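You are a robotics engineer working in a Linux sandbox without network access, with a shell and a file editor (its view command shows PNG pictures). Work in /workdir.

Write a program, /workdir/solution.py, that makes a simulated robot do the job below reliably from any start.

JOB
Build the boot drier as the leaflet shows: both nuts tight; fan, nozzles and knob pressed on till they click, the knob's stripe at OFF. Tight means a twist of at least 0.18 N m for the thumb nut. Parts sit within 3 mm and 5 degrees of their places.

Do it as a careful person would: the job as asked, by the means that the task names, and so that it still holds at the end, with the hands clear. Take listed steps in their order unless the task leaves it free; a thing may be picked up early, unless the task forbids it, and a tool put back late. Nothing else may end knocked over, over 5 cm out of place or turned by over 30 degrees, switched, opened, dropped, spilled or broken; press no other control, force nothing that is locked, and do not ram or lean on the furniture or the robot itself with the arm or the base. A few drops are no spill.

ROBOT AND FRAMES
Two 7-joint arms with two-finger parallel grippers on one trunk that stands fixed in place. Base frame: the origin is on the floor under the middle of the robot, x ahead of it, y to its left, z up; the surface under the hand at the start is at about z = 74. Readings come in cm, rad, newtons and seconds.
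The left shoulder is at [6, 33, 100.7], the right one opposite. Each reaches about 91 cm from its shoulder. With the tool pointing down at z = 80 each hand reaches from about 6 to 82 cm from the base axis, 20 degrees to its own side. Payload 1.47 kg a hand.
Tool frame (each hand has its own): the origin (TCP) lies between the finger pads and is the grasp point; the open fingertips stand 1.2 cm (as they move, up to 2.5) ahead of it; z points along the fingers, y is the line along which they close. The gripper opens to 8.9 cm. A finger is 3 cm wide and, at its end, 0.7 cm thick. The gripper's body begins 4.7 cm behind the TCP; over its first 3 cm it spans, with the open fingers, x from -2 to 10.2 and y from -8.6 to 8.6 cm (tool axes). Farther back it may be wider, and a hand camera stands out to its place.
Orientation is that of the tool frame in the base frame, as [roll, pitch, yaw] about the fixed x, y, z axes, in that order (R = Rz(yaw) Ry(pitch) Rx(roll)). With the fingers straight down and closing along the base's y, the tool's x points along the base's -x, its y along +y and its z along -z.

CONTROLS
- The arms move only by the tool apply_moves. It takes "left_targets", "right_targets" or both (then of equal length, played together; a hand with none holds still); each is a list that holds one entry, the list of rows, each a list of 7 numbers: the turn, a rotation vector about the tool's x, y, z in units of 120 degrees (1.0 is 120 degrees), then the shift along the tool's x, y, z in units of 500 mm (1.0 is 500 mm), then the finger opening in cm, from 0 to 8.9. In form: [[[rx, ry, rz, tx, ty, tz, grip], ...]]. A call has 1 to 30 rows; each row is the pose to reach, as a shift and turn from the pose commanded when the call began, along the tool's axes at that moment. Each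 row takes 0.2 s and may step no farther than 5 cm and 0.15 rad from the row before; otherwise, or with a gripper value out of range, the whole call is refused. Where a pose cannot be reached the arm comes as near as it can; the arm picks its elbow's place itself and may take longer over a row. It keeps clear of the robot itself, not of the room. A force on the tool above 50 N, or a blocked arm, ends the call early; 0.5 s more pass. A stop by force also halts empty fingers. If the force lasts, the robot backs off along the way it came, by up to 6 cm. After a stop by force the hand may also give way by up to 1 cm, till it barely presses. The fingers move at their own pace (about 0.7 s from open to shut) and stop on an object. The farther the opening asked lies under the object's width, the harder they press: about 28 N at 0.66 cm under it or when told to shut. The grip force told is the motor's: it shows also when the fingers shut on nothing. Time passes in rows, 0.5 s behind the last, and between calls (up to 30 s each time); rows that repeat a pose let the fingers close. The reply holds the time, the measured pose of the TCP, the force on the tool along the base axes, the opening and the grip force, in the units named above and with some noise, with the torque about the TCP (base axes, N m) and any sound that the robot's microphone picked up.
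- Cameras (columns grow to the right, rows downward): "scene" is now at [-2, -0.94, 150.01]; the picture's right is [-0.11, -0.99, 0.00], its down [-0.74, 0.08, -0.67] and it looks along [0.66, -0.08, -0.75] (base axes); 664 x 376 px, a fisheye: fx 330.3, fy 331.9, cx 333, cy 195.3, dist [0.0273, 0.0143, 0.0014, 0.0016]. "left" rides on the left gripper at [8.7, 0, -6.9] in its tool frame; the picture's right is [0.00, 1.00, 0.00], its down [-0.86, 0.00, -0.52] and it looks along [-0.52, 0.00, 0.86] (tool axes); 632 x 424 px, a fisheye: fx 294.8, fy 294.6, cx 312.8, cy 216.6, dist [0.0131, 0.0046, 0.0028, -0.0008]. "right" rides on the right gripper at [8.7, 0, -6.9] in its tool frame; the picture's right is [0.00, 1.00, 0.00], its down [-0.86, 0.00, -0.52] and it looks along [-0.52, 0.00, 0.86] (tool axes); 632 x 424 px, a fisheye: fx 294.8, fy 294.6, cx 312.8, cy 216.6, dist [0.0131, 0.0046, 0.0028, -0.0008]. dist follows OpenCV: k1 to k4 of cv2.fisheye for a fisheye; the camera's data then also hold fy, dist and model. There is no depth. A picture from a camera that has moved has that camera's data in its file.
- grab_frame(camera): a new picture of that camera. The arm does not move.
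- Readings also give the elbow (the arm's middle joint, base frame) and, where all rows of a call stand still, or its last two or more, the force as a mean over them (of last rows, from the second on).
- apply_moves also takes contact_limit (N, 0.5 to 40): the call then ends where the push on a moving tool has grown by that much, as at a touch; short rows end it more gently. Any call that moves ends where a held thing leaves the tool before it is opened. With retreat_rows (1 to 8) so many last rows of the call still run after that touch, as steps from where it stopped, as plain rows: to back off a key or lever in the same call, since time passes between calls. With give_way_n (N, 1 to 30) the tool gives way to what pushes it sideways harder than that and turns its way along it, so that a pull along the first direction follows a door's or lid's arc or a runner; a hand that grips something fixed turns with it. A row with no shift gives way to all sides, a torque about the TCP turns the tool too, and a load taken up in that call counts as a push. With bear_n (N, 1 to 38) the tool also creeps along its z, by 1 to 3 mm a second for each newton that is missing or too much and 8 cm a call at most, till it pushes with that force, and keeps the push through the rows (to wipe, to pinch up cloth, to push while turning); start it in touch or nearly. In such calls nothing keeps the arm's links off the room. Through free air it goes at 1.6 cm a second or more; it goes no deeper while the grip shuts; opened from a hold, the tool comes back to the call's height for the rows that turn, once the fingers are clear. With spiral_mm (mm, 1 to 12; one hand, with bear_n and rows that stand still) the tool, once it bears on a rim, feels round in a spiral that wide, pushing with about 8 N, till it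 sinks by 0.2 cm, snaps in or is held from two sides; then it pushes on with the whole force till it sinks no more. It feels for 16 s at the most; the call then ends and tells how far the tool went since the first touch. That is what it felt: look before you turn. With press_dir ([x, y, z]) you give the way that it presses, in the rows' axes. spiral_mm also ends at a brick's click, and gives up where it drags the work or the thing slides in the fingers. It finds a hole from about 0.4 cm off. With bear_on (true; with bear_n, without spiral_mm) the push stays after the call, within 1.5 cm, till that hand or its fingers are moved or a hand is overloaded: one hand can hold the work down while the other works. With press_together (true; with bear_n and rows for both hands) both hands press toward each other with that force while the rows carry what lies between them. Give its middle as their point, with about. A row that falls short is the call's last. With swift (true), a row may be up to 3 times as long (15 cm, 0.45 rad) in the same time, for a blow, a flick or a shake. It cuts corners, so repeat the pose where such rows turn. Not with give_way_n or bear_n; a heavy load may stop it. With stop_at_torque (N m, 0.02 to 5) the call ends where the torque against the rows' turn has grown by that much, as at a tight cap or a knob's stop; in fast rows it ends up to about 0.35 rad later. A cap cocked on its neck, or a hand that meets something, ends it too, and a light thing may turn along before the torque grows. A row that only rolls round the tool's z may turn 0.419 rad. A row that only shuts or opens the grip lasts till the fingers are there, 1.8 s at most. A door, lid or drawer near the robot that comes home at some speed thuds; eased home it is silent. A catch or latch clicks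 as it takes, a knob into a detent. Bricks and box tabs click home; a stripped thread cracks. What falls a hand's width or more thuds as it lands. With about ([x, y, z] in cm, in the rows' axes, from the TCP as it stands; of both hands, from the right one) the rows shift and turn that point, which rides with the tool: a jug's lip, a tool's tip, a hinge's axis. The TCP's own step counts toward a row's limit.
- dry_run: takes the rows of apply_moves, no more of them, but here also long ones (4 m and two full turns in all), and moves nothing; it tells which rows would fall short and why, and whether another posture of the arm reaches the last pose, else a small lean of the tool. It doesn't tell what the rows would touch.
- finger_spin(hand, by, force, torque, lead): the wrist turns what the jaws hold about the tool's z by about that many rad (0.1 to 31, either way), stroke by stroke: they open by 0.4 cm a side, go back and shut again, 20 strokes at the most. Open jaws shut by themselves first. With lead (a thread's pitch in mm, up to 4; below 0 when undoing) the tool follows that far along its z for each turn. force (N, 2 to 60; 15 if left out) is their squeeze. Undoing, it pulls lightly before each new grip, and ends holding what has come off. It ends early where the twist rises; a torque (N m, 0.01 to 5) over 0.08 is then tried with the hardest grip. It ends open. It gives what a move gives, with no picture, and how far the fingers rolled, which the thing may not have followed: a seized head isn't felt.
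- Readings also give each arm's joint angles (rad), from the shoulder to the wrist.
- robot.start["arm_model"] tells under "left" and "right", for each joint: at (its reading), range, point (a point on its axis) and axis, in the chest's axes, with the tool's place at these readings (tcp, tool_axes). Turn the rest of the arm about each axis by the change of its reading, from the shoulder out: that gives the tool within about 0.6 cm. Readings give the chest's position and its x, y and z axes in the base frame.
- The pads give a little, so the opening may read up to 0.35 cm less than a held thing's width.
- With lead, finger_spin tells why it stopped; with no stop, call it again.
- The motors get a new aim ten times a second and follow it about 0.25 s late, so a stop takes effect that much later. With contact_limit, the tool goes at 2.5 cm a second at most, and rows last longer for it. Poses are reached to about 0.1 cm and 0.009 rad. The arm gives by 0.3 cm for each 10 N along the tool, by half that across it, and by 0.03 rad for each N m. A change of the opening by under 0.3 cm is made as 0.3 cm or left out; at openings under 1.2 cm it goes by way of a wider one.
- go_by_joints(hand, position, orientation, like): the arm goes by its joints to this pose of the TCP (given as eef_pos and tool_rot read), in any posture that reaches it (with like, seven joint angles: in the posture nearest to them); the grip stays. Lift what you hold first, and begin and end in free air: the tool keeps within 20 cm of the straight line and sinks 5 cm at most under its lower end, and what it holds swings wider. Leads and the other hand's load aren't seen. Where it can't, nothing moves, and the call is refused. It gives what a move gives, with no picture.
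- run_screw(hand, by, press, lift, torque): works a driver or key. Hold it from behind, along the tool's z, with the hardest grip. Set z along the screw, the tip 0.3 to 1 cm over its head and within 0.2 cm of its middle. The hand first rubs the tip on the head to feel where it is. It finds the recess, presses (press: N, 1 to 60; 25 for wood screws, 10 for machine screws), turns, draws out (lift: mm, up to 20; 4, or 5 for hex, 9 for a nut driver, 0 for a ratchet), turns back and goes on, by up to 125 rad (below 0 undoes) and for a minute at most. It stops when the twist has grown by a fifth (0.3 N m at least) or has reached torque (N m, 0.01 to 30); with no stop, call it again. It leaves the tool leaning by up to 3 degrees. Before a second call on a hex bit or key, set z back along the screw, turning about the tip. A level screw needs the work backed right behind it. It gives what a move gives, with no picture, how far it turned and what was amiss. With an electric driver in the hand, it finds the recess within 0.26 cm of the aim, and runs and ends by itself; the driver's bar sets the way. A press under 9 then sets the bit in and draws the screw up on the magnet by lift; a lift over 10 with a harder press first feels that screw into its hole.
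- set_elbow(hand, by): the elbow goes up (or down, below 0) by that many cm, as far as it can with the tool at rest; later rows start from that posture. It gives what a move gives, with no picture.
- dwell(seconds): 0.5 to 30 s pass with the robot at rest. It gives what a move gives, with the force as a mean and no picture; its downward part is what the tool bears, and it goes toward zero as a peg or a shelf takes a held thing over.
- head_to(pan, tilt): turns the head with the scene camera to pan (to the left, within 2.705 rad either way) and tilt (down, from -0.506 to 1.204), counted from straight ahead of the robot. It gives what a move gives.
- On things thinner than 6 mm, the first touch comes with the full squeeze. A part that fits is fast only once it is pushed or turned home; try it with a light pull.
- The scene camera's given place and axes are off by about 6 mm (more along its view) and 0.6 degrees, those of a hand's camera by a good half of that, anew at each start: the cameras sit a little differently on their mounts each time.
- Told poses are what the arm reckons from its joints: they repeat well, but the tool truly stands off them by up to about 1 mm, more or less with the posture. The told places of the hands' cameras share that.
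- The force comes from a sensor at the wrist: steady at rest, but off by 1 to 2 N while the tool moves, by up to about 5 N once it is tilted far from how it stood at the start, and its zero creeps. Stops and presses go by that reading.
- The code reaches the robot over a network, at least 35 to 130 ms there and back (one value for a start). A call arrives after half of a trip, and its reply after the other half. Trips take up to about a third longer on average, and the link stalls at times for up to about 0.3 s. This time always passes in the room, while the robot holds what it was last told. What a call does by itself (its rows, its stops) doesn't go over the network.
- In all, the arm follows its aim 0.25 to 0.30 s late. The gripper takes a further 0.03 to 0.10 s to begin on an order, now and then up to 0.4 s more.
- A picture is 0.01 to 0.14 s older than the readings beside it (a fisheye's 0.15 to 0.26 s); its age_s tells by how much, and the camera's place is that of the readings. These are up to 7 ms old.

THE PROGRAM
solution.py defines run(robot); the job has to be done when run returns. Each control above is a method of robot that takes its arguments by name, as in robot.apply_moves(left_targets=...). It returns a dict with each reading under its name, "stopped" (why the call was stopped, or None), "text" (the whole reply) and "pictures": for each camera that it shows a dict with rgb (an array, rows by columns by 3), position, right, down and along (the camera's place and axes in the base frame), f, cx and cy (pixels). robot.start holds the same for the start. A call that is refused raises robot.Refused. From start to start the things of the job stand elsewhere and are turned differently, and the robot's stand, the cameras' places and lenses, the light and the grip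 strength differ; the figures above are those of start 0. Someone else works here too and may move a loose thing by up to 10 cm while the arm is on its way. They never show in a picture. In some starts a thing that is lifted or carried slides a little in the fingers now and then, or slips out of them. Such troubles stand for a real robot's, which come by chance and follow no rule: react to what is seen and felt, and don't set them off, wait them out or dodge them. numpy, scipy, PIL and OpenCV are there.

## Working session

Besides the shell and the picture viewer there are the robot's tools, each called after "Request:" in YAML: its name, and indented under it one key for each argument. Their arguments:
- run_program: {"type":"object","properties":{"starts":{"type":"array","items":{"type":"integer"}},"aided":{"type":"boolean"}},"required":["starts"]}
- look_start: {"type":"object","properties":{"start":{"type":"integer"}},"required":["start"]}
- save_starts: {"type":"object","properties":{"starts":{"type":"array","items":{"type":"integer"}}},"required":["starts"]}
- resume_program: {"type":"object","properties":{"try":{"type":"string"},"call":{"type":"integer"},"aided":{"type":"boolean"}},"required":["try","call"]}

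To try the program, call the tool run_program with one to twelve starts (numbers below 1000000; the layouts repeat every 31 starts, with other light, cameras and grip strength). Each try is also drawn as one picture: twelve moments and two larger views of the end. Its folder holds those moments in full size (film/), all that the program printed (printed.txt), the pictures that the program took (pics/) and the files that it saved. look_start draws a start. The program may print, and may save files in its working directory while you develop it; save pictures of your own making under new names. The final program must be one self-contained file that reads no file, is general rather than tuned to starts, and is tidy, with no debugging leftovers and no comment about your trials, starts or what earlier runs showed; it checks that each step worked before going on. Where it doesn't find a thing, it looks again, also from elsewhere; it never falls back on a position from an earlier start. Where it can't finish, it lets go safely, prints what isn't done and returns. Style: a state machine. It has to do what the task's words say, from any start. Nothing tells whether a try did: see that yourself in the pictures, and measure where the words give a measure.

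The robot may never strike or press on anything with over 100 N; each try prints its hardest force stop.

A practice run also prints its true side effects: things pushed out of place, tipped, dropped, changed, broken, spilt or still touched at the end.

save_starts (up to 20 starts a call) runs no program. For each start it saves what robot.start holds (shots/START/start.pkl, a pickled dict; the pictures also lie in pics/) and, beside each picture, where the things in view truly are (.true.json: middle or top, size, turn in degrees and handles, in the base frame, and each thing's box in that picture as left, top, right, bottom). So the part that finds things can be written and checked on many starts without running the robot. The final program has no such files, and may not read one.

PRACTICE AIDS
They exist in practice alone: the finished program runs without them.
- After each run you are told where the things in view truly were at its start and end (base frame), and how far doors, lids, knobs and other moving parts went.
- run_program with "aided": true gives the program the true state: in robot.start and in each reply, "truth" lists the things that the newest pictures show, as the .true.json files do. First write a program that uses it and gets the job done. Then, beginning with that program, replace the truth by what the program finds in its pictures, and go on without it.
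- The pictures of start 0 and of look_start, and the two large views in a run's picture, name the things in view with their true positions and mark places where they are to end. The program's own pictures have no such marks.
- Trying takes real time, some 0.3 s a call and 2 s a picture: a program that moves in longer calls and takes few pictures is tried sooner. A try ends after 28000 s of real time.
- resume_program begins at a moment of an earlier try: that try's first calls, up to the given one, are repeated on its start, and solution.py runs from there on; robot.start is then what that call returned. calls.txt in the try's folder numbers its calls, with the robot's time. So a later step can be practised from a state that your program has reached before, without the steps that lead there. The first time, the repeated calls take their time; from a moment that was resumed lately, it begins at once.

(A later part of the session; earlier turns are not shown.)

```bash
cd /workdir; cat src/70_arm.py src/65_plan.py
```

```text
GIVE = np.array([0.015, 0.015, 0.03])  # how far the tool gives along its axes for each newton


class Snag(Exception):
    """Something didn't go as planned."""


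class Arm:
    """One arm with its gripper and its camera."""

    def __init__(self, robot, hand):
        self.robot, self.hand, self.side, self.reply = robot, hand, 1 if hand == "left" else -1, robot.start
        self.kinematics = Kinematics(self.reply["arm_model"][hand], self.reply["chest position"], self.reply["chest axes"])
        self.rest, self.resting = Pose((38, 46 * self.side, TABLE + 36), leaning_tool(0, 0)), False
        self.aim, self.grip, self.camera, self.clicked = self.pose, WIDE, None, False
        self.part = self.load = None  # the part in the hand, and the same in the tool's frame

    @property
    def pose(self):
        return Pose(self.reply[self.hand + "_eef_pos"],
                    Rotation.from_euler("xyz", self.reply[self.hand + "_tool_rot"]).as_matrix())

    @property
    def joints(self):
        return np.array(self.reply[self.hand + "_joint angles"])

    @property
    def opening(self):
        return self.reply[self.hand + "_gripper_width"]

    def play(self, rows, goal, **options):
        """Runs rows of turns and shifts that end at the goal; tells whether nothing stopped them."""
        rows = np.c_[np.divide(rows, [2 * np.pi / 3] * 3 + [50] * 3), np.full(len(rows), self.grip)]
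        self.reply = self.robot.apply_moves(**{self.hand + "_targets": [rows.tolist()]}, **options)
        self.aim = self.pose if self.reply["stopped"] else goal
        self.clicked |= any(sound in str(self.reply.get("heard")) for sound in ("snap", "click"))
        return not self.reply["stopped"]

    def try_move(self, goal, step=3.0, **options):
        way = self.aim.inverse() @ goal
        spin = turn_vector(way.R)
        n = min(28, 1 + int(max(np.linalg.norm(way.p) / step, np.linalg.norm(spin) / 0.13)))
        return self.play(np.outer(np.r_[1:n + 1, n] / n, np.r_[spin, way.p]), goal, **options)

    def move(self, goal, step=3.0, **options):
        """Moves the tool straight to the goal."""
        self.try_move(goal, step, **options)
        self.check_arrival(goal)

    def jump(self, goal, posture, splits=3):
        """Goes to the goal by the joints; a way that the robot refuses is gone in halves, the shortest ones straight."""
        angles = Rotation.from_matrix(goal.R.copy()).as_euler("xyz")
        try:
            self.reply = self.robot.go_by_joints(hand=self.hand, position=goal.p.tolist(), orientation=angles.tolist(),
                                                 like=posture.tolist())
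            self.aim = self.pose if self.reply["stopped"] else goal
        except self.robot.Refused:
            halfway = (self.joints + posture) / 2
            if splits:
                self.jump(self.kinematics.pose(halfway[None])[0], halfway, splits - 1)
                self.jump(goal, posture, splits - 1)
            else:
                self.try_move(goal)
        self.check_arrival(goal)

    def check_arrival(self, goal):
        if self.reply["stopped"]:
            raise Snag(f"the {self.hand} arm stopped: {self.reply['stopped']}")
        if np.linalg.norm(self.pose.p - goal.p) > 0.5 or np.linalg.norm(self.pose.R - goal.R) > 0.06:
            raise Snag(f"the {self.hand} arm fell short")

        if opening != self.grip:
            self.grip = opening
            self.play(np.zeros((1, 6)), self.aim)
            self.aim = self.pose if opening else self.aim

    def press(self, force, rows=10, **options):
        """Pushes straight down and takes the push back again."""
        if self.play(np.zeros((rows, 6)), self.aim, bear_n=force, press_dir=(-self.aim.R[2]).tolist(), **options):
            self.aim = self.pose @ Pose(-GIVE * (self.reply[self.hand + "_contact_force"] @ self.pose.R))
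            self.try_move(self.pose)

    def spin(self, angle, torque):
        """Runs a nut down by about that angle; tells whether the twist reached the torque."""
        self.reply = self.robot.finger_spin(hand=self.hand, by=angle, force=15, torque=torque, lead=1.0)
        self.aim, self.grip = self.pose, self.opening
        return "torque asked" in str(self.reply["stopped"])

    def shot(self):
        return self.robot.grab_frame(camera=self.hand)["pictures"][self.hand], self.pose, self.opening

    def look(self):
        return View(*self.shot(), *self.camera)
# ---------------------------------------------------------------- planning

CAMERA, SIGHT = np.array([8.7, 0, -6.9]), np.array([-0.517, 0, 0.856])  # a hand camera's place and line of sight
REGRASP = 5.0  # the cost of one more move of a part
MARGIN = 2.0  # the room that a move by joints leaves all round

# The arm takes the part, seen as its twin at start, by the hold and brings it to the goal, which may be a seat.
Move = collections.namedtuple("Move", "arm part start goal seat hold")


def leaning_tool(yaw, pitch):
    """Tool axes with the camera on the side that yaw points to and the fingers swung toward it by pitch."""
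    return level(0 * UP, yaw + np.pi).R @ DOWN @ turn([0, pitch, 0])


class Stand:
    """A part at a pose, with the cost and the best twin pose of each hold there for each arm."""

    def __init__(self, planner, part, thing, holds, against=0.0, seat=None):
        self.part, self.against, self.seat = part, against, seat
        pose, twins = thing.pose, twins_of(part.kind)
        if len(twins) > 4 and abs(pose.z[2]) < 0.99:
            pose = pose @ level(0 * UP, np.arctan2(pose.R[2, 1], pose.R[2, 0]))
        self.poses, things, costs = pose @ twins, planner.site.things(part), []
        for k in range(0, len(holds), 1500 // len(twins)):
            some = holds[k:k + 1500 // len(twins)]
            tools = (self.poses[None] @ joined([hold.tool for hold in some])[:, None]).flat()
            balls = np.repeat([gripper_balls(hold.opening) for hold in some], len(twins), 0)
            costs.append(planner.rate(tools, balls, things, BACK, 7).reshape(len(HANDS), -1, len(twins)))
        costs = np.concatenate(costs, 1) + (np.inf if planner.site.overhung(thing, part) else 0)
        self.twin, self.cost = costs.argmin(2).ravel(), (costs.min(2) + [hold.cost / 2 for hold in holds]).ravel()


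class Planner:
    """Chooses holds, moves, places to look from and ways through the air that the arms can reach and that hit nothing."""

    def __init__(self, arms, site):
        self.arms, self.site, self.shunned = arms, site, []

    def room(self, tools, balls, things):
        return self.site.room(tools.out(balls[..., :3]), things) - balls[..., 3]

    def fits(self, tool, move):
        """Whether the fingers can let go of the move's part at that tool pose."""
        return self.room(tool, gripper_balls(move.hold.opening), self.site.things(move.part)).min() > -0.25

    def limb_room(self, arm, postures, things):
        """The room of forearm and hand, also from the trunk and from the side where the other arm rests."""
        tcp, _, joints, _ = arm.kinematics.forward(postures)
        forearm = joints[:, 3:4] + np.array([[0.4], [0.7], [1.0]]) * (joints[:, 5:6] - joints[:, 3:4])
        limb = np.concatenate([forearm, tcp[:, None]], 1)
        own = np.minimum(np.hypot(limb[..., 0], limb[..., 1]) - 22, 26 + arm.side * limb[..., 1])
        return np.minimum(self.site.room(forearm, things).min(1) - 7, own.min(1))

    def rate(self, tools, balls, things, back=0.0, lift=0.0):
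        """The cost of tool poses for each arm, with the way back and the way up from them; endless if out of the question."""
        tilt = angle_between(tools.z, -UP)
        cost = np.where(tilt < 1.7, tilt + tilt ** 2 + 2 * np.maximum(-tools.R[:, 2, 0], 0), np.inf)
        for tool in self.shunned:
            cost += 4 * ((np.linalg.norm(tools.p - tool.p, axis=1) < 4) & ((tools.R * tool.R).sum((1, 2)) > 2.8))
        ways = [tools] + [tools.backed(back), tools.shifted(lift * UP)] * (back > 0)
        balls = np.broadcast_to(balls, (len(tools),) + balls.shape[-2:])
        for way, weight in zip(ways, (4, 1, 1)):
            some = cost < np.inf
            room = (self.room(way[some], balls[some], things) / (0.2 + 0.3 * balls[some, :, 3])).min(1, initial=9)
            cost[some] += np.where(room > 0, weight * np.exp(-np.abs(room)), np.inf)
        costs, some = np.tile(cost, (len(self.arms), 1)), cost < np.inf
        for arm, cost in zip(self.arms, costs) if some.any() else ():
            first, strain = arm.kinematics.solve(tools[some])[0], 0
            for way in ways:
                postures, reached = arm.kinematics.track(first, way[some], 7 * (way is not tools))
                room = self.limb_room(arm, postures, things)
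                here = arm.kinematics.strain(postures) + 3 * np.exp(-np.abs(room) / 3)
                strain = np.maximum(strain, np.where(reached & (room > 0), here, np.inf))
            cost[some] += strain
        return costs

    def first_move(self, holds, starts, spots, goals):
        """The cost of the best chain of up to three moves from a start by way of spots to a goal, and its first move."""
        ends = spots + goals
        table, against = np.array([end.cost for end in ends]), np.array([end.against for end in ends])
        onward = np.where(np.arange(len(ends)) < len(spots), np.inf, against)
        for _ in range(2):
            further = np.min(table + onward[:, None], 0)
            onward[:len(spots)] = (REGRASP + against + np.min(table + further, 1))[:len(spots)]
        total = np.array([start.cost for start in starts])[:, None] + table + onward[:, None]
        s, e, k = np.unravel_index(total.argmin(), total.shape)
        start, end, (hand, hold) = starts[s], ends[e], divmod(k, len(holds))
        move = Move(self.arms[hand], start.part, start.poses[start.twin[k]], end.poses[end.twin[k]], end.seat, holds[hold])
        return total.min(), move if total.min() < np.inf else None

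    def spots(self, part, holds, n):
        return [Stand(self, part, thing, holds, against) for thing, against in self.site.spots(part, n)]

    def build_in(self, parts, seats):
        """The next move that brings one of the parts to one of the seats, if need be by way of the table."""
        holds, above = holds_of(parts[0].kind), LEAFLET[parts[0].kind].rest * UP
        starts = [Stand(self, part, part, holds) for part in parts]
        nearest = min(parts, key=lambda part: self.site.gap(part, seats))
        goals = [Stand(self, nearest, seat.at(seat.pose.shifted(above)), holds, seat=seat) for seat in seats]
        cost, move = self.first_move(holds, starts, [], goals)
        easiest, spots = min(starts, key=lambda start: start.cost.min()), []
        for n, good_enough in ((5, 11), (12, 30)):
            if cost > good_enough and easiest.cost.min() < np.inf and min(goal.cost.min() for goal in goals) < np.inf:
                spots += self.spots(easiest.part, holds, n)
                cost, move = min((cost, move), self.first_move(holds, [easiest], spots, goals), key=lambda m: m[0])
        return move

    def set_aside(self, part):
        """A move that takes the part to a free place, upright if it can be."""
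        holds = holds_of(part.kind, cramped=True)
        cost = Stand(self, part, part, holds).cost.reshape(len(HANDS), -1).min(0)
        holds = [holds[k] for k in np.argsort(cost)[:80] if cost[k] < np.inf]
        spots = holds and self.spots(part, holds, 6)
        return self.first_move(holds, [Stand(self, part, part, holds)], [], spots)[1] if spots else None

    def put_down(self, move, load):
        """The move changed so that it ends on the table, for the part as it now lies in the hand."""
        holds = [move.hold._replace(tool=load.pose.inverse())]
        spots, hand = self.spots(move.part, holds, 25), self.arms.index(move.arm)
        best = min(spots, key=lambda spot: spot.cost[hand] + spot.against, default=None)
        goal = best.poses[best.twin[hand]] if best and best.cost[hand] < np.inf else move.start
        return move._replace(goal=goal, seat=None)

    def spin(self, nut, things):
        """The cost, arm and tool pose for running down a nut: from straight above and with room all round."""
        tools = level(nut.p + NUT_GRIP * UP, circle(12)) @ Pose(R=DOWN)
        costs = self.rate(tools, gripper_balls(NUT + PLAY), things, 3, 3)
        hand, k = np.unravel_index(costs.argmin(), costs.shape)
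        free = self.room(tools, gripper_balls(NUT + PLAY), things).min() > -0.3
        return costs.min() if free else np.inf, self.arms[hand], tools[k]

    def nuts_cost(self, base):
        return max(self.spin(base @ Pose((*at, DECK + LEAFLET["nut"].rest)), [])[0] for at in STUDS)

    def slide(self):
        """The shortest slide of the base that brings both studs within easy reach, if they aren't."""
        base, holds, options = self.site.base, holds_of(self.site.base.kind), []
        if self.nuts_cost(base.pose) < 3:
            return None
        others = self.site.things(*self.site.drier())
        for way, length in itertools.product(np.radians(np.arange(135, 226, 15)), (2, 3, 4, 4.6, 6, 8)):
            there = base.at(base.pose.shifted(length * np.array([np.cos(way), np.sin(way), 0])))
            if self.site.room(there.skin + 0.7 * UP, others).min() > 0.5:
                options.append((self.nuts_cost(there.pose) + length / 3 + 3 * (length > 5), there))
        cost, there = min(options, key=lambda option: option[0], default=(np.inf, None))
        if cost < self.nuts_cost(base.pose):
            return self.first_move(holds, [Stand(self, base, base, holds)], [], [Stand(self, base, there, holds)])[1]
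        return None

    def lookouts(self, arm, turn_number):
        """Tool poses from which the arm's camera sees its half of the table; others on each of three turns."""
        shift, pitch = (((0, 0), 0.44), ((-7, 9), 0.44), ((-2, -2), 0.2))[turn_number % 3]
        eyes = np.add([(45, 3), (68, 3), (70, 24), (45, 24), (68, 46), (45, 46)], shift)
        R = leaning_tool(0.6 * arm.side * np.arctan2(eyes[:, 1] - 33, eyes[:, 0] - 6), pitch)
        tools = Pose(np.c_[eyes * (1, arm.side), np.full(len(eyes), TABLE + 43)] - R @ CAMERA, R)
        return tools[arm.kinematics.solve(tools)[1]]

    def viewpoints(self, thing):
        """An arm, and two tool poses from which its camera sees the thing close up from different sides."""
        others, near = self.site.things(thing), 19 + 0.8 * thing.shape.radius
        R = np.concatenate([leaning_tool(circle(12), pitch) for pitch in (-0.2, 0.15, 0.5)] * 2)
        distance = np.repeat([near, near + 9], len(R) // 2)
        eyes = thing.middle - distance[:, None] * (R @ SIGHT)
        tools, points = Pose(eyes - R @ CAMERA, R), CHANCE.choice(thing.skin, 30)
        hidden = [np.any([other.hides(points + 0.3 * UP, eye) for other in others], 0).mean() for eye in eyes]
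        costs = self.rate(tools, gripper_balls(WIDE), self.site.things(), 2, 2) + 8 * np.array(hidden) + distance / 8
        costs += [[0.5 * arm.resting] for arm in self.arms]
        apart = angle_between((R @ SIGHT)[:, None], R @ SIGHT)
        twist = np.linalg.norm(R[:, None] - R, axis=(2, 3))
        pairs = costs[:, :, None] + costs[:, None] + 8 * np.maximum(0.9 - apart, 0) + 0.4 * twist
        hand, first, second = np.unravel_index(pairs.argmin(), pairs.shape)
        return self.arms[hand], tools[[first, second]]

    def exits(self, arm, tool, posture, balls, things):
        """Poses in free air that straight moves lead to from a tool pose, each with its distance and its posture."""
        inward, lengths, found = unit((arm.kinematics.points[0] - tool.p) * (1 - UP)), np.r_[0:9:2, 11:30:4], []
        for way in (UP, UP + 0.7 * inward):
            steps = tool.shifted(np.outer(lengths, way))
            postures, reached = arm.kinematics.track(np.tile(posture, (len(steps), 1)), steps, 15)
            room = np.minimum(self.room(steps, balls, things).min(1), self.limb_room(arm, postures, things) + 2 * MARGIN)
            easy = reached & (arm.kinematics.strain(postures) < np.inf) & (room > min(room[0], 0) - 0.2)
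            passable = np.logical_and.accumulate(easy | (lengths == 0))
            found += [(lengths[k] * np.linalg.norm(way), steps[k], postures[k])
                      for k in np.flatnonzero(passable & (room > MARGIN)) if k or way is UP]
        return found

    def stops(self, arm, first, last, balls, things):
        """The postures at which a move by joints pauses so as to keep near to straight lines; None if it isn't free."""
        n = 12 * (1 + int(np.max(np.abs(last - first) * (70, 70, 50, 50, 30, 30, 14)) / 30))
        postures = np.linspace(first, last, n + 1)
        tools = arm.kinematics.pose(postures)
        if self.limb_room(arm, postures, things).min() < -3 or self.room(tools, balls, things).min() < MARGIN - 0.5:
            return None
        for pieces in (1, 2, 3, 4):
            marks = np.arange(0, n + 1, n // pieces)
            chords = np.transpose([np.interp(np.arange(n + 1), marks, column) for column in tools.p[marks].T])
            if np.linalg.norm(tools.p - chords, axis=1).max() < 15 and (tools.p - chords)[:, 2].min() > -4:
                break
        return [(tools[k], postures[k]) for k in marks[1:-1]]

    def way(self, arm, goal):
        """The shortest free way to a tool pose: a pose to move straight to, then poses and postures to go to by joints."""
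        balls, things = gripper_balls(round(arm.opening, 1)), self.site.things(arm.part)
        if arm.load:
            skin = arm.load.pose.out(CHANCE.choice(arm.load.shape.points, 120))
            balls = np.vstack([balls, np.c_[skin, np.full(len(skin), 0.3)]])
        starts = self.exits(arm, arm.pose, arm.joints, balls, things)
        ends = self.exits(arm, goal, arm.kinematics.solve(goal.flat())[0][0], balls, things)
        pairs = sorted(itertools.product(starts, ends), key=lambda pair: pair[0][0] + 1.5 * pair[1][0])
        for (_, leave, first), (_, enter, last) in pairs:
            stops = self.stops(arm, first, last, balls, things)
            if stops is not None:
                return leave, stops + [(enter, last)]
        rest = arm.kinematics.solve(arm.rest.flat())[0][0]
        for (_, leave, first), (_, enter, last) in pairs[::-10]:
            there, on = self.stops(arm, first, rest, balls, things), self.stops(arm, rest, last, balls, things)
            if there is not None and on is not None:
                return leave, there + [(arm.rest, rest)] + on + [(enter, last)]
        self.shunned.append(goal)
        raise Snag(f"the {arm.hand} arm finds no free way")
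```

```bash
cd /workdir; cat src/00_head.py src/55_holds.py src/60_site.py
```

```text
"""Builds the boot drier: fan, filters, cover, nuts, knob, long tubes, short tubes, nozzles.

Lengths are in cm, angles in rad, forces in N. Every part is found in the hand cameras' pictures by
fitting its shape, and every step is a state that checks its own result before the next one begins.
"""
import collections
import functools
import itertools

import cv2
import numpy as np
from scipy import ndimage
from scipy.spatial.transform import Rotation

UP = np.array([0.0, 0.0, 1.0])
HANDS = ("left", "right")
CHANCE = np.random.default_rng(1)


# ---------------------------------------------------------------- geometry

def unit(v):
    v = np.asarray(v, float)
    return v / (np.linalg.norm(v, axis=-1, keepdims=True) + 1e-12)


def turn(vector):
    vector = np.array(vector, float)
    return Rotation.from_rotvec(vector.reshape(-1, 3)).as_matrix().reshape(vector.shape + (3,))


def turn_vector(R):
    return Rotation.from_matrix(np.array(R).reshape(-1, 3, 3)).as_rotvec().reshape(R.shape[:-1])


def turn_onto(a, b):
    """The smallest turn that takes direction a to direction b."""
    axis = np.cross(a, b) + 1e-7 * np.cross(a, [0.6, 0.7, 0.39])
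    return turn(unit(axis * 1e6) * angle_between(a, b)[..., None])


def angle_between(a, b):
    return np.arctan2(np.linalg.norm(np.cross(a, b), axis=-1), np.sum(np.multiply(a, b), axis=-1))


class Pose:
    """A place and three axes, or an array of them; poses chain with @."""

    def __init__(self, p=(0, 0, 0), R=np.eye(3)):
        p, R = np.array(p, float), np.array(R, float)
        many = np.broadcast_shapes(p.shape[:-1], R.shape[:-2])
        self.p, self.R = np.broadcast_to(p, many + (3,)), np.broadcast_to(R, many + (3, 3))

    def __matmul__(self, other):
        return Pose((self.R @ other.p[..., None])[..., 0] + self.p, self.R @ other.R)

    def __getitem__(self, index):
        return Pose(self.p[index], self.R[index])

    def __len__(self):
        return len(self.p)

    def flat(self):
        return Pose(self.p.reshape(-1, 3), self.R.reshape(-1, 3, 3))

    def inverse(self):
        return Pose(-(self.p[..., None, :] @ self.R)[..., 0, :], np.swapaxes(self.R, -1, -2))

    def out(self, points):
        points = np.asarray(points, float)
        return points @ np.swapaxes(self.R, -1, -2) + (self.p if points.ndim == 1 else self.p[..., None, :])

    def into(self, points):
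        return (np.asarray(points, float) - self.p) @ self.R

    def shifted(self, shift):
        return Pose(self.p + shift, self.R)

    def backed(self, distance):
        return self.shifted(-np.asarray(distance)[..., None] * self.z)

    @property
    def z(self):
        return self.R[..., 2]

    @property
    def yaw(self):
        return np.arctan2(self.R[..., 1, 0], self.R[..., 0, 0])


def level(p, yaw=0.0):
    return Pose(p, turn(np.multiply.outer(yaw, UP)))


def joined(poses):
    poses = [pose.flat() for pose in poses]
    return Pose(np.concatenate([pose.p for pose in poses]), np.concatenate([pose.R for pose in poses]))


def circle(n):
    return np.arange(n) * 2 * np.pi / n


# ---------------------------------------------------------------- ways to hold the parts

DOWN = turn([0, np.pi, 0])  # the tool's axes with the fingers straight down
PLAY = 1.2  # how much wider than a part the fingers open for it
NUT, NUT_GRIP = 2.54, 0.55 + tip_ahead(2.54)  # a nut's width, and the height of the TCP over a nut that is turned
END_ON = (45, 60)  # the tilts of a hold in which the camera sees little but the end of what is held
BACK = 5.5  # how far the fingers stand back from a part before and after holding it


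@functools.lru_cache(maxsize=None)
def gripper_balls(opening):
    """Balls (x, y, z, radius) that enclose fingers, body, camera and wrist with some margin."""
    finger = [(x, y, 0, 0.12) for x in np.linspace(-1.5, 1.5, 5) for y in (0, 0.76)]
    finger += [(x, 0.38 + 0.04 * k, -0.5 - 0.7 * k, 0.5 + 0.05 * k) for x in (-1.1, -0.4, 0.4, 1.1) for k in range(6)]
    finger += [(x, 0.8, z, 1.15) for x in (-0.7, 0.7) for z in (-5, -6.5)]
    finger += [(0, 1.9, -5.1, 1.3), (0, 1.9, -6.6, 1.3), (0, 3.4, -6.6, 1.5), (0, 3.4, -7.8, 1.5)]
    finger = np.add(finger, (0, opening / 2, tip_ahead(opening), 0))
    body = [(0, y, -7, 3.3) for y in (-3.2, 0, 3.2)] + [(0, y, z, 4.8) for y in (-2, 2) for z in (-11, -14)]
    body += [(-4.6, 0, -10, 2.8), (6.3, 0, -10, 2.4), (9, 0, -8, 2.8)] + [(0, 0, z, 5.3) for z in (-19, -24, -29)]
    return np.vstack([finger, finger * (1, -1, 1, 1), body])


# The tool's pose in the part's frame, the part's width there and the opening of the fingers before and after.
Hold = collections.namedtuple("Hold", "cost tool width opening")


def pinches(cost, width, point, tilts, depth, frame=UPRIGHT):
    """Holds that close along the frame's y on a point that the tips pass by depth, tilted by so many degrees."""
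    point = point * UP if np.isscalar(point) else point
    return [Hold(cost, Pose(point, frame @ turn([0, tilt, 0]) @ DOWN).backed(tip_ahead(width) - depth), width, width + PLAY)
            for tilt in np.radians(tilts)]


def plain_holds(kind):
    any_tilt, slight = range(-165, 181, 15), (0, -12, 12, -24, 24)
    across, lengthwise, both_ways = turn(np.pi / 2 * UP), np.roll(np.eye(3), 1, axis=0), turn(np.outer(circle(2), UP))
    if kind == "nozzle":
        ways = [(0, 2.8, any_tilt, 1.2), (0.4, 2.8, any_tilt, 0.7), (0.6, 2.8, (-135, -60, -45, 45, 60, 135), 0.25),
                (2.5, 1.9, (-105, -90, -75, 75, 90, 105), 0.4)]
        sides = [pinches(cost + 1.2 * (tilt in END_ON), 3.6, height, [tilt], depth)
                 for cost, height, tilts, depth in ways for tilt in tilts]
        ends = [pinches(2 - depth, 4.8, 2.4, [0], depth, lengthwise @ way) for way in both_ways for depth in (1.1, 0.6)]
        return sum(sides + ends, [])
    if kind in LENGTH:
        return (pinches(0, 2.78, LENGTH[kind] - 3, any_tilt, 1.5) + pinches(0.6, 2.78, LENGTH[kind] - 3, any_tilt, 0.4)
                + pinches(0.6, 2.78, LENGTH[kind] / 2 + 0.5, any_tilt, 0.8))
    if kind == "fan":
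        return pinches(0, 1.78, 2.7, [0], 0.7) + pinches(0.6, 1.78, 3, slight[1:], 0.35) + pinches(3, 7.3, 1.2, any_tilt, 0.6)
    if kind == "nut":
        return pinches(0, NUT, 1.0, any_tilt, 0.45) + pinches(1.5, NUT, 1.0, any_tilt, 0.2)
    if kind == "knob":
        return [hold for way in turn(np.outer(circle(18), UP)) for hold in pinches(0, 2.68, 1.3, any_tilt, 0.4, way)]
    if kind == "filter":
        faces = [pinches(abs(y) * 0.6, 1.4, (0, y, 3.5), range(-60, 61, 15), 0.7, across) for y in (0, -3.5, 3.5)]
        edges = [pinches(2 - 2 * bite + abs(tilt), 4.45, (0, y, 2.225), [np.degrees(tilt)],
                         (bite - 1.5 * abs(np.sin(tilt))) / np.cos(tilt), lengthwise)
                 for y, bite, tilt in itertools.product((-4.5, 4.5), (0.45, 0.2), np.radians(range(-45, 46, 15)))]
        return sum(faces + edges, [])
    if kind == "base":
        return [hold for side, way in itertools.product((-1, 1), both_ways) for hold in
                pinches(0, 0.4, (0, 7.3 * side, 4.9), slight, 0.6, way)
                + pinches(0.5, 0.4, (11.3 * side, -4, 4.9), slight, 0.6, across @ way)]
    handle = 1.6 + RIM * (kind in BASES)
    return [hold for way in both_ways for hold in pinches(0, 1.3, handle, [0], 0.8, way)
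            + pinches(0.5, 1.3, handle, slight[1:], 0.35, way) + pinches(1.5, 4.2, handle, slight, 0.35, across @ way)]


@functools.lru_cache(maxsize=None)
def holds_of(kind, cramped=False):
    """The ways to hold a part; for a cramped place also those at the pads' sides and with the fingers barely open."""
    offsets = (0, -0.6, 0.6, -1.1, 1.1)[:5 if cramped else 3 if kind in ("nut", "knob") else 1]
    holds = [Hold(cost + 2 * abs(offset) + 2 * less, tool @ Pose((offset, 0, 0)), width, opening - less)
             for cost, tool, width, opening in plain_holds(kind) for offset in offsets for less in (0, 0.6)[:1 + cramped]]
    return [hold for hold in holds if (SHAPES[kind].distance(hold.tool.out(gripper_balls(hold.opening)[:, :3]))
                                       > gripper_balls(hold.opening)[:, 3] - 0.1).all()]


def twins_of(kind):
    """The moves that leave a part as it was."""
    if kind == "filter":
        return Pose(SHAPES[kind].middle, turn(np.pi * np.eye(4, 3, -1))) @ Pose(-SHAPES[kind].middle)
    return level(0 * UP, circle(1 if kind in (*BASES, "knob") else 2 if kind == "cover" else 24))
# ---------------------------------------------------------------- the job and how far it has come

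# places: where the parts sit on the base; entry: how far a part goes in from where it meets what takes it;
# touch: the force at which it counts as held up on its way in; push: the force that seats it;
# clicks: whether it snaps home; rest: how far above its place it is let go.
Step = collections.namedtuple("Step", "places entry touch push clicks rest", defaults=(False, 0.0))
LEAFLET = {
    "fan": Step([(0, 0, 1.8)], 0.9, 3, 25, True),
    "filter": Step([(x, 0, 0.9) for x in SLOTS], 4.7, 7, 8),
    "cover": Step([(0, 0, RIM)], 2.0, 4, 8),
    "nut": Step([(*at, DECK) for at in STUDS], 0.85, 6, 6, rest=0.7),
    "knob": Step([(*TIMER, 3.95)], 1.1, 3, 25, True),
    "long tube": Step([(*at, DECK) for at in BACK_SOCKETS], 2.5, 4, 10),
    "short tube": Step([(*at, DECK) for at in FRONT_SOCKETS], 2.5, 4, 10),
    "nozzle": Step([(*at, DECK + length - SPIGOT) for sockets, length in zip((BACK_SOCKETS, FRONT_SOCKETS), LENGTH.values())
                    for at in sockets], 1.3, 3, 25, True),
}


class Seat(Thing):
    """A part at its place in the drier; it rides with the base. A nut fills its seat before it is done."""

    def __init__(self, kind, base, place):
        self.kind, self.shape, self.base, self.place = kind, SHAPES[kind], base, Pose(place)
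        self.filled = self.done = False

    @property
    def pose(self):
        return self.base.pose @ self.place


class Site:
    """What is known of the table: its top, the boards, the base with its seats, and the loose parts."""

    def __init__(self):
        self.ground, self.boards, self.loose = Ground(np.ones(Ground.CELLS.shape[:2], bool)), [], []
        self.base = Thing("base", Pose())
        self.seats = [Seat(kind, self.base, place) for kind, step in LEAFLET.items() for place in step.places]

    def drier(self):
        """The base and what shows of the parts in it."""
        hidden = ("fan", "filter", "cover") if self.base.kind == "covered base" else ()
        return [self.base] + [seat for seat in self.seats if seat.filled and seat.kind not in hidden]

    def things(self, *but):
        return [thing for thing in self.boards + self.drier() + self.loose if thing not in but]

    def next_seats(self):
        """The seats that the leaflet's next step has still to fill."""
        left = [seat for seat in self.seats if not seat.done]
        return [seat for seat in left if seat.kind == left[0].kind]

    def fill(self, seat, part):
        self.loose.remove(part)
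        seat.filled, seat.done = True, seat.kind != "nut"
        if seat.kind == "cover":
            self.base.kind, self.base.shape = "covered base", SHAPES["covered base"]

    def take_stock(self, views):
        """Finds the base, the boards and the loose parts anew; tells whether the base was found."""
        search = Search(views)
        found = search.find(self.base.kind, 1, self.base if self.boards else None) or search.find(self.base.kind, 1)
        if not found:
            return False
        self.base.pose, self.loose = found[0].pose, []
        for seat in self.drier()[1:]:
            search.accept(seat)
        for kind in [kind for kind in COLOURS if kind in LEAFLET]:
            wanted = sum(seat.kind == kind and not seat.filled for seat in self.seats)
            self.loose += search.find(kind, wanted) if wanted else []
            if kind == "cover":
                search.ignore_clutter()
                self.ground, self.boards = search.ground, search.find_boards()
        return True

    def find_again(self, part, views):
        """Updates a loose part's pose from close views; tells whether they show it."""
        search = Search(views, self.ground)
        for other in self.things(part):
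            search.accept(other)
        found = search.find(part.kind, 1, part)
        part.pose = found[0].pose if found else part.pose
        return bool(found)

    def gap(self, thing, others):
        return min([other.distance(thing.skin).min() for other in others], default=np.inf)

    def room(self, points, things):
        """How far points are from the table, from what is unknown on it and from the things; exact up to 9 cm."""
        room = points[..., 2] - self.ground.read(self.ground.height, points)
        for thing in things:
            skin = thing.skin
            near = ((points > skin.min(0) - 9) & (points < skin.max(0) + (9, 9, 7))).all(-1)
            room[near] = np.minimum(room[near], thing.distance(points[near]))
        return room

    def overhung(self, thing, but):
        """Whether a loose part lies in the way straight up from the thing."""
        path = thing.skin + np.multiply.outer((1.0, 3.0, 6.0), UP)[:, None]
        return any(other.distance(path).min() < -0.15 for other in self.loose if other is not but)

    def spots(self, part, n):
        """The part at free and level places, n for each way of resting, each with what speaks against the place."""
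        ground, shape, found = self.ground, part.shape, []
        others = [thing for thing in self.things(part) if thing not in self.boards]
        cells = ground.CELLS[(ground.inland > 4) & ground.bare]
        cells = cells[(cells[:, 0] < 68) & (np.abs(cells[:, 1]) < 56)]
        outline = shape.points[CHANCE.choice(len(shape.points), 80)] - shape.middle
        for rest, risk in zip(RESTS[part.kind], (0, 2, 3)):
            places = CHANCE.choice(cells, 600)
            places[self.room(places + 0.5 * UP, self.boards) < 0, 2] = LEVELS[1]
            poses = Pose(places - ((shape.points - shape.middle) @ rest[2]).min() * UP,
                         level(0 * UP, CHANCE.uniform(0, 7, 600)).R @ rest)
            foot = poses.out(outline + 1.2 * unit(outline))
            foot[..., 2] = places[:, 2:] + 0.3
            even = (np.abs(self.room(foot, self.boards) - 0.3) < 0.05) & (ground.read(ground.inland, foot) > 2)
            even = even.all(1) & (ground.read(ground.bare, foot).mean(1) > 0.8)
            room = np.min([other.distance(foot + 2 * UP).min(1) for other in others], 0)
            against = risk + 6 * np.exp(-room / 3) + np.linalg.norm(places - (48, 0.7 * part.middle[1], TABLE), axis=1) / 25
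            against[~even | (room < 2)] = np.inf
            for k in np.argsort(against + CHANCE.uniform(0, 0.5, 600))[:n]:
                drop = CHANCE.choice((0, 0.6)) * (shape.radius < 2.5)
                if against[k] < np.inf:
                    found.append((part.at((poses[k] @ Pose(-shape.middle)).shifted(drop * UP)), against[k] + 2 * drop))
        return found
```

```bash
cd /workdir; cat src/15_parts.py; cat dev/hooks.py; cat dev/hooks2.py; cat dev/lib.py
```

```text
# ---------------------------------------------------------------- the parts
# The base's x runs along its length and its y away from the timer panel; a part's z points up as it is built in.

TABLE = 74.0
LEVELS = TABLE + np.array([0.0, 0.9, 1.7])
RIM, DECK = 5.6, 6.05
STUDS = [(-9.8, 0.0), (9.8, 0.0)]
SLOTS = [-6.2, 6.2]
TIMER = (7.0, -10.2)
BACK_SOCKETS = [(-5.0, 4.2), (5.0, 4.2)]
FRONT_SOCKETS = [(-5.0, -4.2), (5.0, -4.2)]
LENGTH = {"long tube": 15.2, "short tube": 10.2}
SPIGOT = 1.2


def tube_shape(paint, length):
    return Shape(turned=[(paint, 0, 0, [(1.27, 0), (1.39, 0.3), (1.39, length - SPIGOT)]),
                         (DARK, 0, 0, [(1.0, length - SPIGOT), (1.0, length)])], pitch=0.25)


def cover_solids(z):
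    sockets = BACK_SOCKETS + FRONT_SOCKETS
    return ([(DARK, 0, 0, 11.5, 7.5, z, z + 0.45), (DARK, 0, 0, 2.1, 0.65, z + 0.45, z + 2.55)],
            [(DARK, *at, [(1.78, z + 0.45), (1.78, z + 2.9)]) for at in sockets],
            [(*at, 1.41, z + 2.9, 1) for at in sockets] + [(*at, 0.39, z + 0.45, 1) for at in STUDS])


def base_shape(covered):
    boxes = [(TEAL, 0, -10, 11.5, 2.5, 0, 3.85)]
    turned = [(GREY, *TIMER, [(0.26, 3.85), (0.26, 4.9)])] + [(GREY, *at, [(0.28, RIM), (0.28, 7.6)]) for at in STUDS]
    if covered:
        lid = cover_solids(RIM)
        return Shape(boxes + [(WHITE, 0, 0, 11.5, 7.5, 0, RIM)] + lid[0], turned + lid[1], lid[2], pitch=0.35)
    boxes += [(WHITE, 0, 0, 11.5, 7.5, 0, 0.9)]
    boxes += [box for s in (-1, 1) for box in ((WHITE, 0, s * 7.3, 11.5, 0.2, 0, RIM), (WHITE, s * 11.3, 0, 0.2, 7.5, 0, RIM))]
    boxes += [(WHITE, x + d, y, 0.17, 0.5, 0.9, 4.5) for x in SLOTS for d in (-0.92, 0.92) for y in (-6.7, 6.7)]
    turned += [(GREY, 0, 0, [(2.0, 0.9), (2.0, 1.78)]), (GREY, 0, 0, [(0.26, 1.78), (0.26, 2.55)])]
    return Shape(boxes, turned + [(WHITE, *at, [(0.8, 0.9), (0.8, RIM)]) for at in STUDS], pitch=0.4)


SHAPES = {
    "base": base_shape(False),
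    "covered base": base_shape(True),
    "cover": Shape(*cover_solids(0), pitch=0.35),
    "fan": Shape(turned=[(ORANGE, 0, 0, [(3.8, 0), (3.8, 0.22)]), (ORANGE, 0, 0, [(0.89, 0.22), (0.89, 3.4)])],
                 rings=[(0, 0, 0.28, 3.4, 1)], vague=[(ORANGE, 0, 0, [(3.75, 0.3), (3.65, 1.8)])], pitch=0.2),
    "filter": Shape([(GREEN, 0, 0, 0.7, 7.05, 0, 4.45)] + [(DARK, x, 0, 0.01, 5.85, 0.73, 3.73) for x in (-0.7, 0.7)],
                    pitch=0.25),
    "nut": Shape(turned=[(BRASS, 0, 0, [(0.7, 0), (0.7, 0.5)]), (BRASS, 0, 0, [(1.27, 0.5), (1.27, 1.5)])],
                 rings=[(0, 0, 0.29, 1.5, 1), (0, 0, 0.29, 0, -1)], pitch=0.15),
    "knob": Shape([(WHITE, -0.61, 0, 0.67, 0.17, 1.9, 2.01)], [(DARK, 0, 0, [(1.38, 0), (1.28, 2.0)])], pitch=0.15),
    "stripe": Shape([(WHITE, -0.63, 0, 0.67, 0.16, 1.97, 2.01)], pitch=0.06),
    "long tube": tube_shape(TEAL, LENGTH["long tube"]),
    "short tube": tube_shape(WHITE, LENGTH["short tube"]),
    "nozzle": Shape(turned=[(ORANGE, 0, 0, [(1.6, 0), (1.6, 1.2), (1.8, 1.8), (1.8, 3.83), (1.4, 4.52), (0.7, 4.8)])],
                    rings=[(0, 0, 1.07, 0, -1)], pitch=0.2),
    "tube board": Shape([(WOOD, 0, 0, 16, 12, 0, 0.9), (WOOD, 8.3, 4, 6.8, 7, 0.9, 2.7)],
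                        rings=[(x, y, 1.45, 2.7, 1) for x in (4.5, 11.5) for y in (0.5, 7.5)], pitch=0.5),
    "cover board": Shape([(WOOD, 0, 0, 16, 13, 0, 0.9)] + [(WOOD, 7.5, y, 6.5, 0.45, 0.9, 1.7) for y in (-7.3, 7.3)]
                         + [(WOOD, x + d, 4, 0.15, 3, 0.9, 1.9) for x in (-5, -11.5) for d in (-0.9, 0.9)], pitch=0.5),
}
BASES = ("base", "covered base")
BOARDS = {"tube board": 0, "cover board": 57}  # about how far to the left of the tube board each one lies


# ---- dev hooks
import pickle, time, resource, io, traceback, base64, zlib
np.set_printoptions(precision=2, suppress=True, linewidth=200)
COUNT=collections.Counter(); LOGF = None; T0=time.time()
def log(*a): print(*a, file=LOGF, flush=True)
NAMES={'boot drier base':'base','charcoal filter':'filter','drier cover':'cover','short air tube':'short tube','long air tube':'long tube','fan wheel':'fan','thumb nut':'nut','air nozzle':'nozzle','timer knob':'knob'}
class Spy:
    def __init__(s, robot): s.r=robot; s.n=globals().get('CALL0',0); s.start=robot.start; s.Refused=robot.Refused; s.t=0; s.truth=None
    def __getattr__(s, name):
        f=getattr(s.r, name)
        def call(**k):
            try: r=f(**k)
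            except s.Refused as e:
                log('      REFUSED', name, {a:b for a,b in k.items() if 'targets' not in a}, e); raise
            s.n+=1; s.t=r.get('time', s.t)
            if name=='grab_frame':
                s.truth=r.get('truth'); r['pictures'][k['camera']]['call']=s.n; return r
            h=k.get('hand') or ('left' if 'left_targets' in k else 'right')
            extra={a:b for a,b in r.items() if a in('heard',) or 'since the first' in a}
            opts={a:b for a,b in k.items() if a not in('left_targets','right_targets','hand','position','orientation','like','press_dir')}
            short='short' in r['text'] or 'reach' in r['text']
            log(f"      #{s.n} {s.t:.0f}s {name[:5]} {h[0]} {opts or ''} p{np.array(r[h+'_eef_pos'])} F{np.array(r[h+'_contact_force'])} w{r[h+'_gripper_width']}", extra or '', r['stopped'] or '',
                [l for l in r['text'].split('\n') if 'short' in l or 'reach' in l or 'rolled' in l or 'slid' in l] or '')
            r.pop('truth',None)
            return r
        return call
class P(pickle.Pickler):
    def persistent_id(s,o):
        if isinstance(o,Spy): return ('robot',0)
        if isinstance(o,Shape):
            for k,v in SHAPES.items():
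                if v is o: return ('shape',k)
        if isinstance(o,type) and globals().get(o.__name__) is o: return ('class',o.__name__)
class U(pickle.Unpickler):
    def persistent_load(s,p): return SPY if p[0]=='robot' else SHAPES[p[1]] if p[0]=='shape' else globals()[p[1]]
def dump(name,o):
    b=io.BytesIO(); P(b).dump(o); open(name,'wb').write(zlib.compress(b.getvalue()))
def undump(b): return U(io.BytesIO(zlib.decompress(b))).load()
def deg(v): return np.degrees(v)
def told(thing):
    s=f"{thing.kind} {thing.middle} tilt {deg(angle_between(thing.pose.z,UP)):.1f} yaw {deg(thing.pose.yaw):.1f}"
    kind=thing.kind.replace('covered ','')
    T=[t for t in SPY.truth or [] if NAMES.get(t['name'])==kind]
    if T:
        c=thing.pose.out((0,-2.5,0)) if kind=='base' else thing.middle
        t=min(T,key=lambda t:np.linalg.norm(np.array(t['centre'])-c)); e=c-np.array(t['centre'])
        s+=f" | err {e[:2] if kind=='base' else e} true tilt {t['tilt']} yaw {t['yaw']}"
    return s
_shot=Arm.shot
def shot(s):
    r=_shot(s); dump(f'v{SPY.n:04d}.pk',dict(pic={k:v for k,v in r[0].items() if k!='rgb'},tool=r[1],opening=r[2],hand=s.hand,camera=s.camera,truth=SPY.truth,load=s.load)); return r
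Arm.shot=shot
SUP=[]; _fit=fit
def fit(*a,**k):
    r=_fit(*a,**k); SUP.append(round(r,2)); return r
def wrap(cls,name,after,before=None):
    f=getattr(cls,name)
    def g(s,*a,**k):
        SUP.clear(); t=time.process_time(); b=before(s,*a) if before else None
        try: r=f(s,*a,**k)
        except Snag as e: log('   ',name,'SNAG',e,SUP[-5:]); raise
        log('   ',name,f'[{time.process_time()-t:.1f}s]',after(s,r,b,*a)); return r
    g.__name__=name; setattr(cls,name,g)
def dmove(m):
    if m is None: return 'NONE'
    a,b=[deg(angle_between((p@m.hold.tool).z,-UP)) for p in(m.start,m.goal)]
    return f"{m.part.kind} {m.arm.hand} tool tilt {a:.0f}/{b:.0f} from {m.start.p} to {m.goal.p} {'SEAT' if m.seat else 'spot tilt %.0f'%deg(angle_between(m.goal.z,UP))} width {m.hold.width} open {m.hold.opening:.1f} holdcost {m.hold.cost:.1f} hold p {m.hold.tool.p}"
wrap(Site,'take_stock',lambda s,r,b,v:f'{r}\n'+'\n'.join('        '+told(t) for t in [s.base]+s.loose))
wrap(Site,'find_again',lambda s,r,b,p,v:f'{r} moved {p.middle-b} '+told(p),lambda s,p,v:p.middle)
for n in('build_in','set_aside','slide','put_down'): wrap(Planner,n,lambda s,r,b,*a:dmove(r))
exec(HOOKS2)
_run=run
def run(robot):
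    global LOGF,SPY,Job
    LOGF=open('log.txt','w'); SPY=Spy(robot); t0=time.time(); J=Job
    def wrap_state(name):
        f=getattr(J,name)
        def g(s):
            if name!='choose': log(f'== {name} #{SPY.n} {SPY.t:.0f}s cpu {time.process_time():.0f} wall {time.time()-t0:.0f}')
            for arm in s.arms: arm.reply={k:v for k,v in arm.reply.items() if k not in('pictures','truth')}
            dump(f's{SPY.n:04d}_{name}.pk',s)
            COUNT[name]+=1
            if STOP(s,name): raise StopIteration
            try: return f(s)
            except Snag as e: log('!! SNAG',e); raise
        g.__name__=name; setattr(J,name,g)
    for name in STATES: wrap_state(name)
    if RESUME:
        job=undump(base64.b64decode(RESUME[1]))
        for arm in job.arms: arm.reply=robot.start
        first=getattr(job,RESUME[0]); choose=job.choose
        def once(): del job.choose; return first()
        job.choose=once; Job=lambda robot:job
    try: _run(SPY)
    except StopIteration: pass
    except Exception: log(traceback.format_exc()); print(traceback.format_exc()[-700:])
    print(f'sim {SPY.t:.0f}s calls {SPY.n} cpu {time.process_time():.0f} wall {time.time()-t0:.0f} rss {resource.getrusage(0).ru_maxrss/1024:.0f}MB')
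STATES='choose survey inspect sight pick carry insert set_down release verify tighten recover finish'.split()
wrap(Job,'confirm',lambda s,r,b,v,t,o:f'{r} sup {SUP} moved {t.middle-b} '+told(t),lambda s,v,t,o:t.middle)
def dload(s,r,b,v):
    d=s.arm.load.pose.R@b.pose.R.T
    return f'sup {SUP[0]} best {max(SUP)} shift {s.arm.load.middle-b.middle} turn {deg(turn_vector(d))} '+told(r)
wrap(Job,'refit_load',dload,lambda s,v:s.arm.load.at(s.arm.load.pose))
wrap(Job,'refit_seat',lambda s,r,b,*a:f'sup {SUP} goal {r.p} moved {r.p-s.goal.p}')
wrap(Job,'seen_height',lambda s,r,b,seat,*a:f'{r:.2f} sup {SUP} '+told(seat))
wrap(Job,'height',lambda s,r,b:f'{r:.2f}')
import os
os.environ["OMP_NUM_THREADS"]=os.environ["OPENBLAS_NUM_THREADS"]="1"
import pickle,glob,sys,time
for f in sorted(glob.glob('/workdir/src/*.py')): exec(compile(open(f).read(),f,'exec'))
np.set_printoptions(precision=2,suppress=True,linewidth=170)
SURVEYS={int(r.split('start')[1]):r for r in sorted(glob.glob('/workdir/runs/008_*')+glob.glob('/workdir/runs/011_*')+glob.glob('/workdir/runs/012_*'))}
NAMES={'boot drier base':'base','charcoal filter':'filter','drier cover':'cover','short air tube':'short tube','long air tube':'long tube','fan wheel':'fan','thumb nut':'nut','air nozzle':'nozzle','timer knob':'knob'}
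def shot(f,h):
    d=pickle.load(open(f,'rb')); l=d['last']
    return d['pic'],Pose(l[h+'_eef_pos'],Rotation.from_euler('xyz',l[h+'_tool_rot']).as_matrix()),l[h+'_gripper_width']
def survey(n):
    V=[];cal={}
    for h in HANDS:
        S=[shot(f,h) for f in sorted(glob.glob(f'{SURVEYS[n]}/{h[0]}_*.pkl'))]; cal[h]=calibrate(S); V+=[View(*s,*cal[h]) for s in S]
    return V,cal
def truths(n): return [(NAMES[t['name']],np.array(t['centre']),t['yaw'],t['tilt']) for t in pickle.load(open(f'/workdir/shots/{n%31}/all.pkl','rb')) if t['name'] in NAMES]
PAL=np.array([(80,130,170),(50,70,110),(0,128,255),(0,255,255),(0,0,255),(200,180,0),(0,255,0),(255,255,255),(150,150,150),(50,50,50),(120,0,120)],np.uint8)
def overlay(v,things,zoom=2,box=None,gam=.75,at=None):
    im=(255*(v.rgb[...,::-1]/255.)**gam).astype(np.uint8); im=cv2.resize(im,None,fx=zoom,fy=zoom,interpolation=cv2.INTER_CUBIC)
    for th in things:
        W=th.pose.out(th.shape.edges(th.pose.into(v.camera.p))[0]); W=W[v.shows(W,[o for o in things if o is not th and 'board' not in o.kind])]
        for p in (v.pixels(W)+.5)*zoom-.5: cv2.circle(im,(int(p[0]*16),int(p[1]*16)),12,(255,0,255),-1,cv2.LINE_AA,4)
    if box:
        c=(v.pixels(things[0].middle if at is None else np.array(at,float))+.5)*zoom; im=cv2.getRectSubPix(im,box,(float(c[0]),float(c[1])))
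    return im
import io,zlib
class _U(pickle.Unpickler):
    def persistent_load(s,p): return None if p[0]=='robot' else SHAPES[p[1]] if p[0]=='shape' else globals()[p[1]]
def undump(f): return _U(io.BytesIO(zlib.decompress(open(f,'rb').read()))).load()
def rundir(r): return r if '/' in r else glob.glob(f'/workdir/runs/{r}')[0]
def loadview(r,n):
    r=rundir(r); d=undump(f'{r}/v{n:04d}.pk'); vs=sorted(glob.glob(r+'/v*.pk')); f=sorted(glob.glob(r+'/pics/*.png'),key=lambda f:int(os.path.basename(f).split('_')[0]))[-len(vs):][vs.index(f'{r}/v{n:04d}.pk')]
    pic={**d['pic'],'rgb':cv2.imread(f)[...,::-1].copy()}
    v=View(pic,d['tool'],d['opening'],*(d['camera'] or loadstate(r,60).arms[HANDS.index(d['hand'])].camera)); v.d=d; v.pic=pic; return v
def loadstate(r,n):
    """the last state saved at or before call n"""
    fs=[f for f in glob.glob(rundir(r)+'/s0*.pk')+glob.glob(rundir(r)+'/s1*.pk') if int(os.path.basename(f)[1:5])<=n]
    return undump(max(fs,key=lambda f:(int(os.path.basename(f)[1:5]),'choose' not in f)))
def tile(ims,cols,name='a'):
    h,w=max(i.shape[0] for i in ims),max(i.shape[1] for i in ims); rows=-(-len(ims)//cols); o=np.zeros((rows*h,cols*w,3),np.uint8)
    for k,i in enumerate(ims): o[k//cols*h:k//cols*h+i.shape[0],k%cols*w:k%cols*w+i.shape[1]]=i
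    cv2.imwrite(f'/workdir/pics/{name}.png',o)

def viewnums(r,a=0,b=9999): return [n for n in sorted(int(f[-7:-3]) for f in glob.glob(rundir(r)+'/v*.pk')) if a<=n<=b]
def runsurvey(r):
    V=[];ns=viewnums(r)[:12]
    for h in HANDS:
        W=[v for v in (loadview(r,n) for n in ns) if v.d['hand']==h and v.tool.p[2]>103]; S=[(v.pic,v.tool,v.d['opening']) for v in W]; cal=calibrate(S); V+=[View(*s,*cal) for s in S]
    return V
def score(site,n):
    TR=truths(n); out=[]; worst=0
    for t in [site.base]+site.loose:
        c=t.pose.out((0,-2.5,3.8)) if t.kind=='base' else t.middle
        k,p,y,tilt=min((x for x in TR if x[0]==t.kind),key=lambda x:np.linalg.norm(x[1]-c)); e=np.linalg.norm(p-c); mine=np.degrees(angle_between(t.pose.z,UP))
        if t.kind=='filter': mine=min(mine,180-mine); tilt=min(tilt,180-tilt)
        if e>.45 or abs(mine-tilt)>8: out.append(f'{t.kind} at {c} err {e:.2f} tilt {mine:.0f} vs {tilt}')
        else: worst=max(worst,e)
    return f'n={len(site.loose)} worst {worst:.2f} '+'; '.join(out)
```

```bash
cd /workdir; for s in 0 8 15 18 19 20 27 29; do echo "--- $s"; grep -B4 "SNAG the .* fell short" runs/018_start$s/log.txt | cut -c1-260 | head -12; done
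```

```text
--- 0
      #66 148s apply r  p[49.9  -1.99 79.41] F[2.4 3.1 8. ] w1.77   
== release #66 148s cpu 76 wall 538
      #67 150s apply r  p[49.88 -2.   79.41] F[-0.4 -0.5  0. ] w2.96   
      #68 152s apply r  p[49.62 -2.33 84.18] F[ 0.2  0.  -0.4] w2.96   
!! SNAG the right arm fell short
--
      #396 1223s apply r  p[59.81  4.7  81.46] F[-1.9 -1.2 11.2] w2.75   
== release #396 1223s cpu 347 wall 3119
      #397 1224s apply r  p[59.8   4.7  81.44] F[-0.4 -0.4  0.4] w3.91   
      #398 1226s apply r  p[59.54  4.55 86.05] F[-0.2 -0.1  0.6] w3.91   
!! SNAG the right arm fell short
--
--- 8
      #70 142s apply r  p[54.72  2.29 79.43] F[ 0.8  1.  11.3] w1.76   
== release #70 142s cpu 72 wall 512
      #71 144s apply r  p[54.62  2.26 79.34] F[-2.5 -1.3 -0.4] w2.99   
      #72 145s apply r  p[54.33  1.98 84.09] F[-0.2  0.4 -0.1] w2.97   
!! SNAG the right arm fell short
--- 15
      #56 115s apply l  p[63.4  12.1  79.54] F[-0.7 -0.4 11.9] w1.8   
== release #56 115s cpu 62 wall 418
      #57 117s apply l  p[63.27 12.23 79.42] F[-2.6  1.4  0.2] w2.97   
      #58 118s apply l  p[63.08 12.32 84.14] F[ 0.  -0.1 -0.1] w3.0   
!! SNAG the left arm fell short
--- 18
      #67 143s apply r  p[59.07 -7.69 79.31] F[0.5 1.5 9.8] w1.76   
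== release #67 143s cpu 65 wall 513
      #68 145s apply r  p[59.03 -7.7  79.29] F[-1.4 -0.1 -0.2] w2.92   
      #69 146s apply r  p[58.64 -8.13 83.95] F[-0.4  0.  -0.3] w2.96   
!! SNAG the right arm fell short
--- 19
      #67 156s apply l  p[58.13  4.74 80.36] F[-1.2  1.7 13.1] w1.73   
== release #67 156s cpu 83 wall 582
      #68 157s apply l  p[58.12  4.75 80.35] F[-0.2  0.1 -0.3] w2.95   
      #69 159s apply l  p[57.98  3.66 84.89] F[ 0.   0.1 -0.7] w2.95   
!! SNAG the left arm fell short
--- 20
      #75 160s apply l  p[59.59  2.86 79.62] F[ 0.5 -1.4 10.7] w1.76   
== release #75 160s cpu 87 wall 596
      #76 161s apply l  p[59.54  3.   79.53] F[-1.4  1.9  0.2] w3.04   
      #77 163s apply l  p[59.28  3.12 84.19] F[0.1 0.1 0.1] w2.96   
!! SNAG the left arm fell short
--
    height [0.0s] -0.13
== release #219 587s cpu 168 wall 1786
      #220 589s apply r  p[68.49  1.94 83.65] F[ 0.5 -0.2 -0.4] w3.67   
      #221 590s apply r  p[66.66 -0.72 87.78] F[ 0.3  0.1 -0.4] w3.67   
!! SNAG the right arm fell short
--
--- 27
      #247 782s apply r  p[61.5   9.95 81.4 ] F[-3.2 -0.1 13.7] w2.71   
== release #247 782s cpu 114 wall 2138
      #248 784s apply r  p[61.5   9.95 81.39] F[-0.1  0.4  0.1] w3.93   
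      #249 785s apply r  p[61.35  9.81 85.73] F[-0.2  0.3 -0.2] w3.93   
!! SNAG the right arm fell short
--- 29
      #47 98s apply l  p[61.35  5.03 79.38] F[ 2.3 -0.3 11.5] w1.76   
== release #47 98s cpu 68 wall 451
      #48 99s apply l  p[61.29  5.07 79.32] F[-1.1  1.2 -0.7] w2.92   
      #49 101s apply l  p[60.84  5.2  83.96] F[0.  0.4 0. ] w2.96   
!! SNAG the left arm fell short
```

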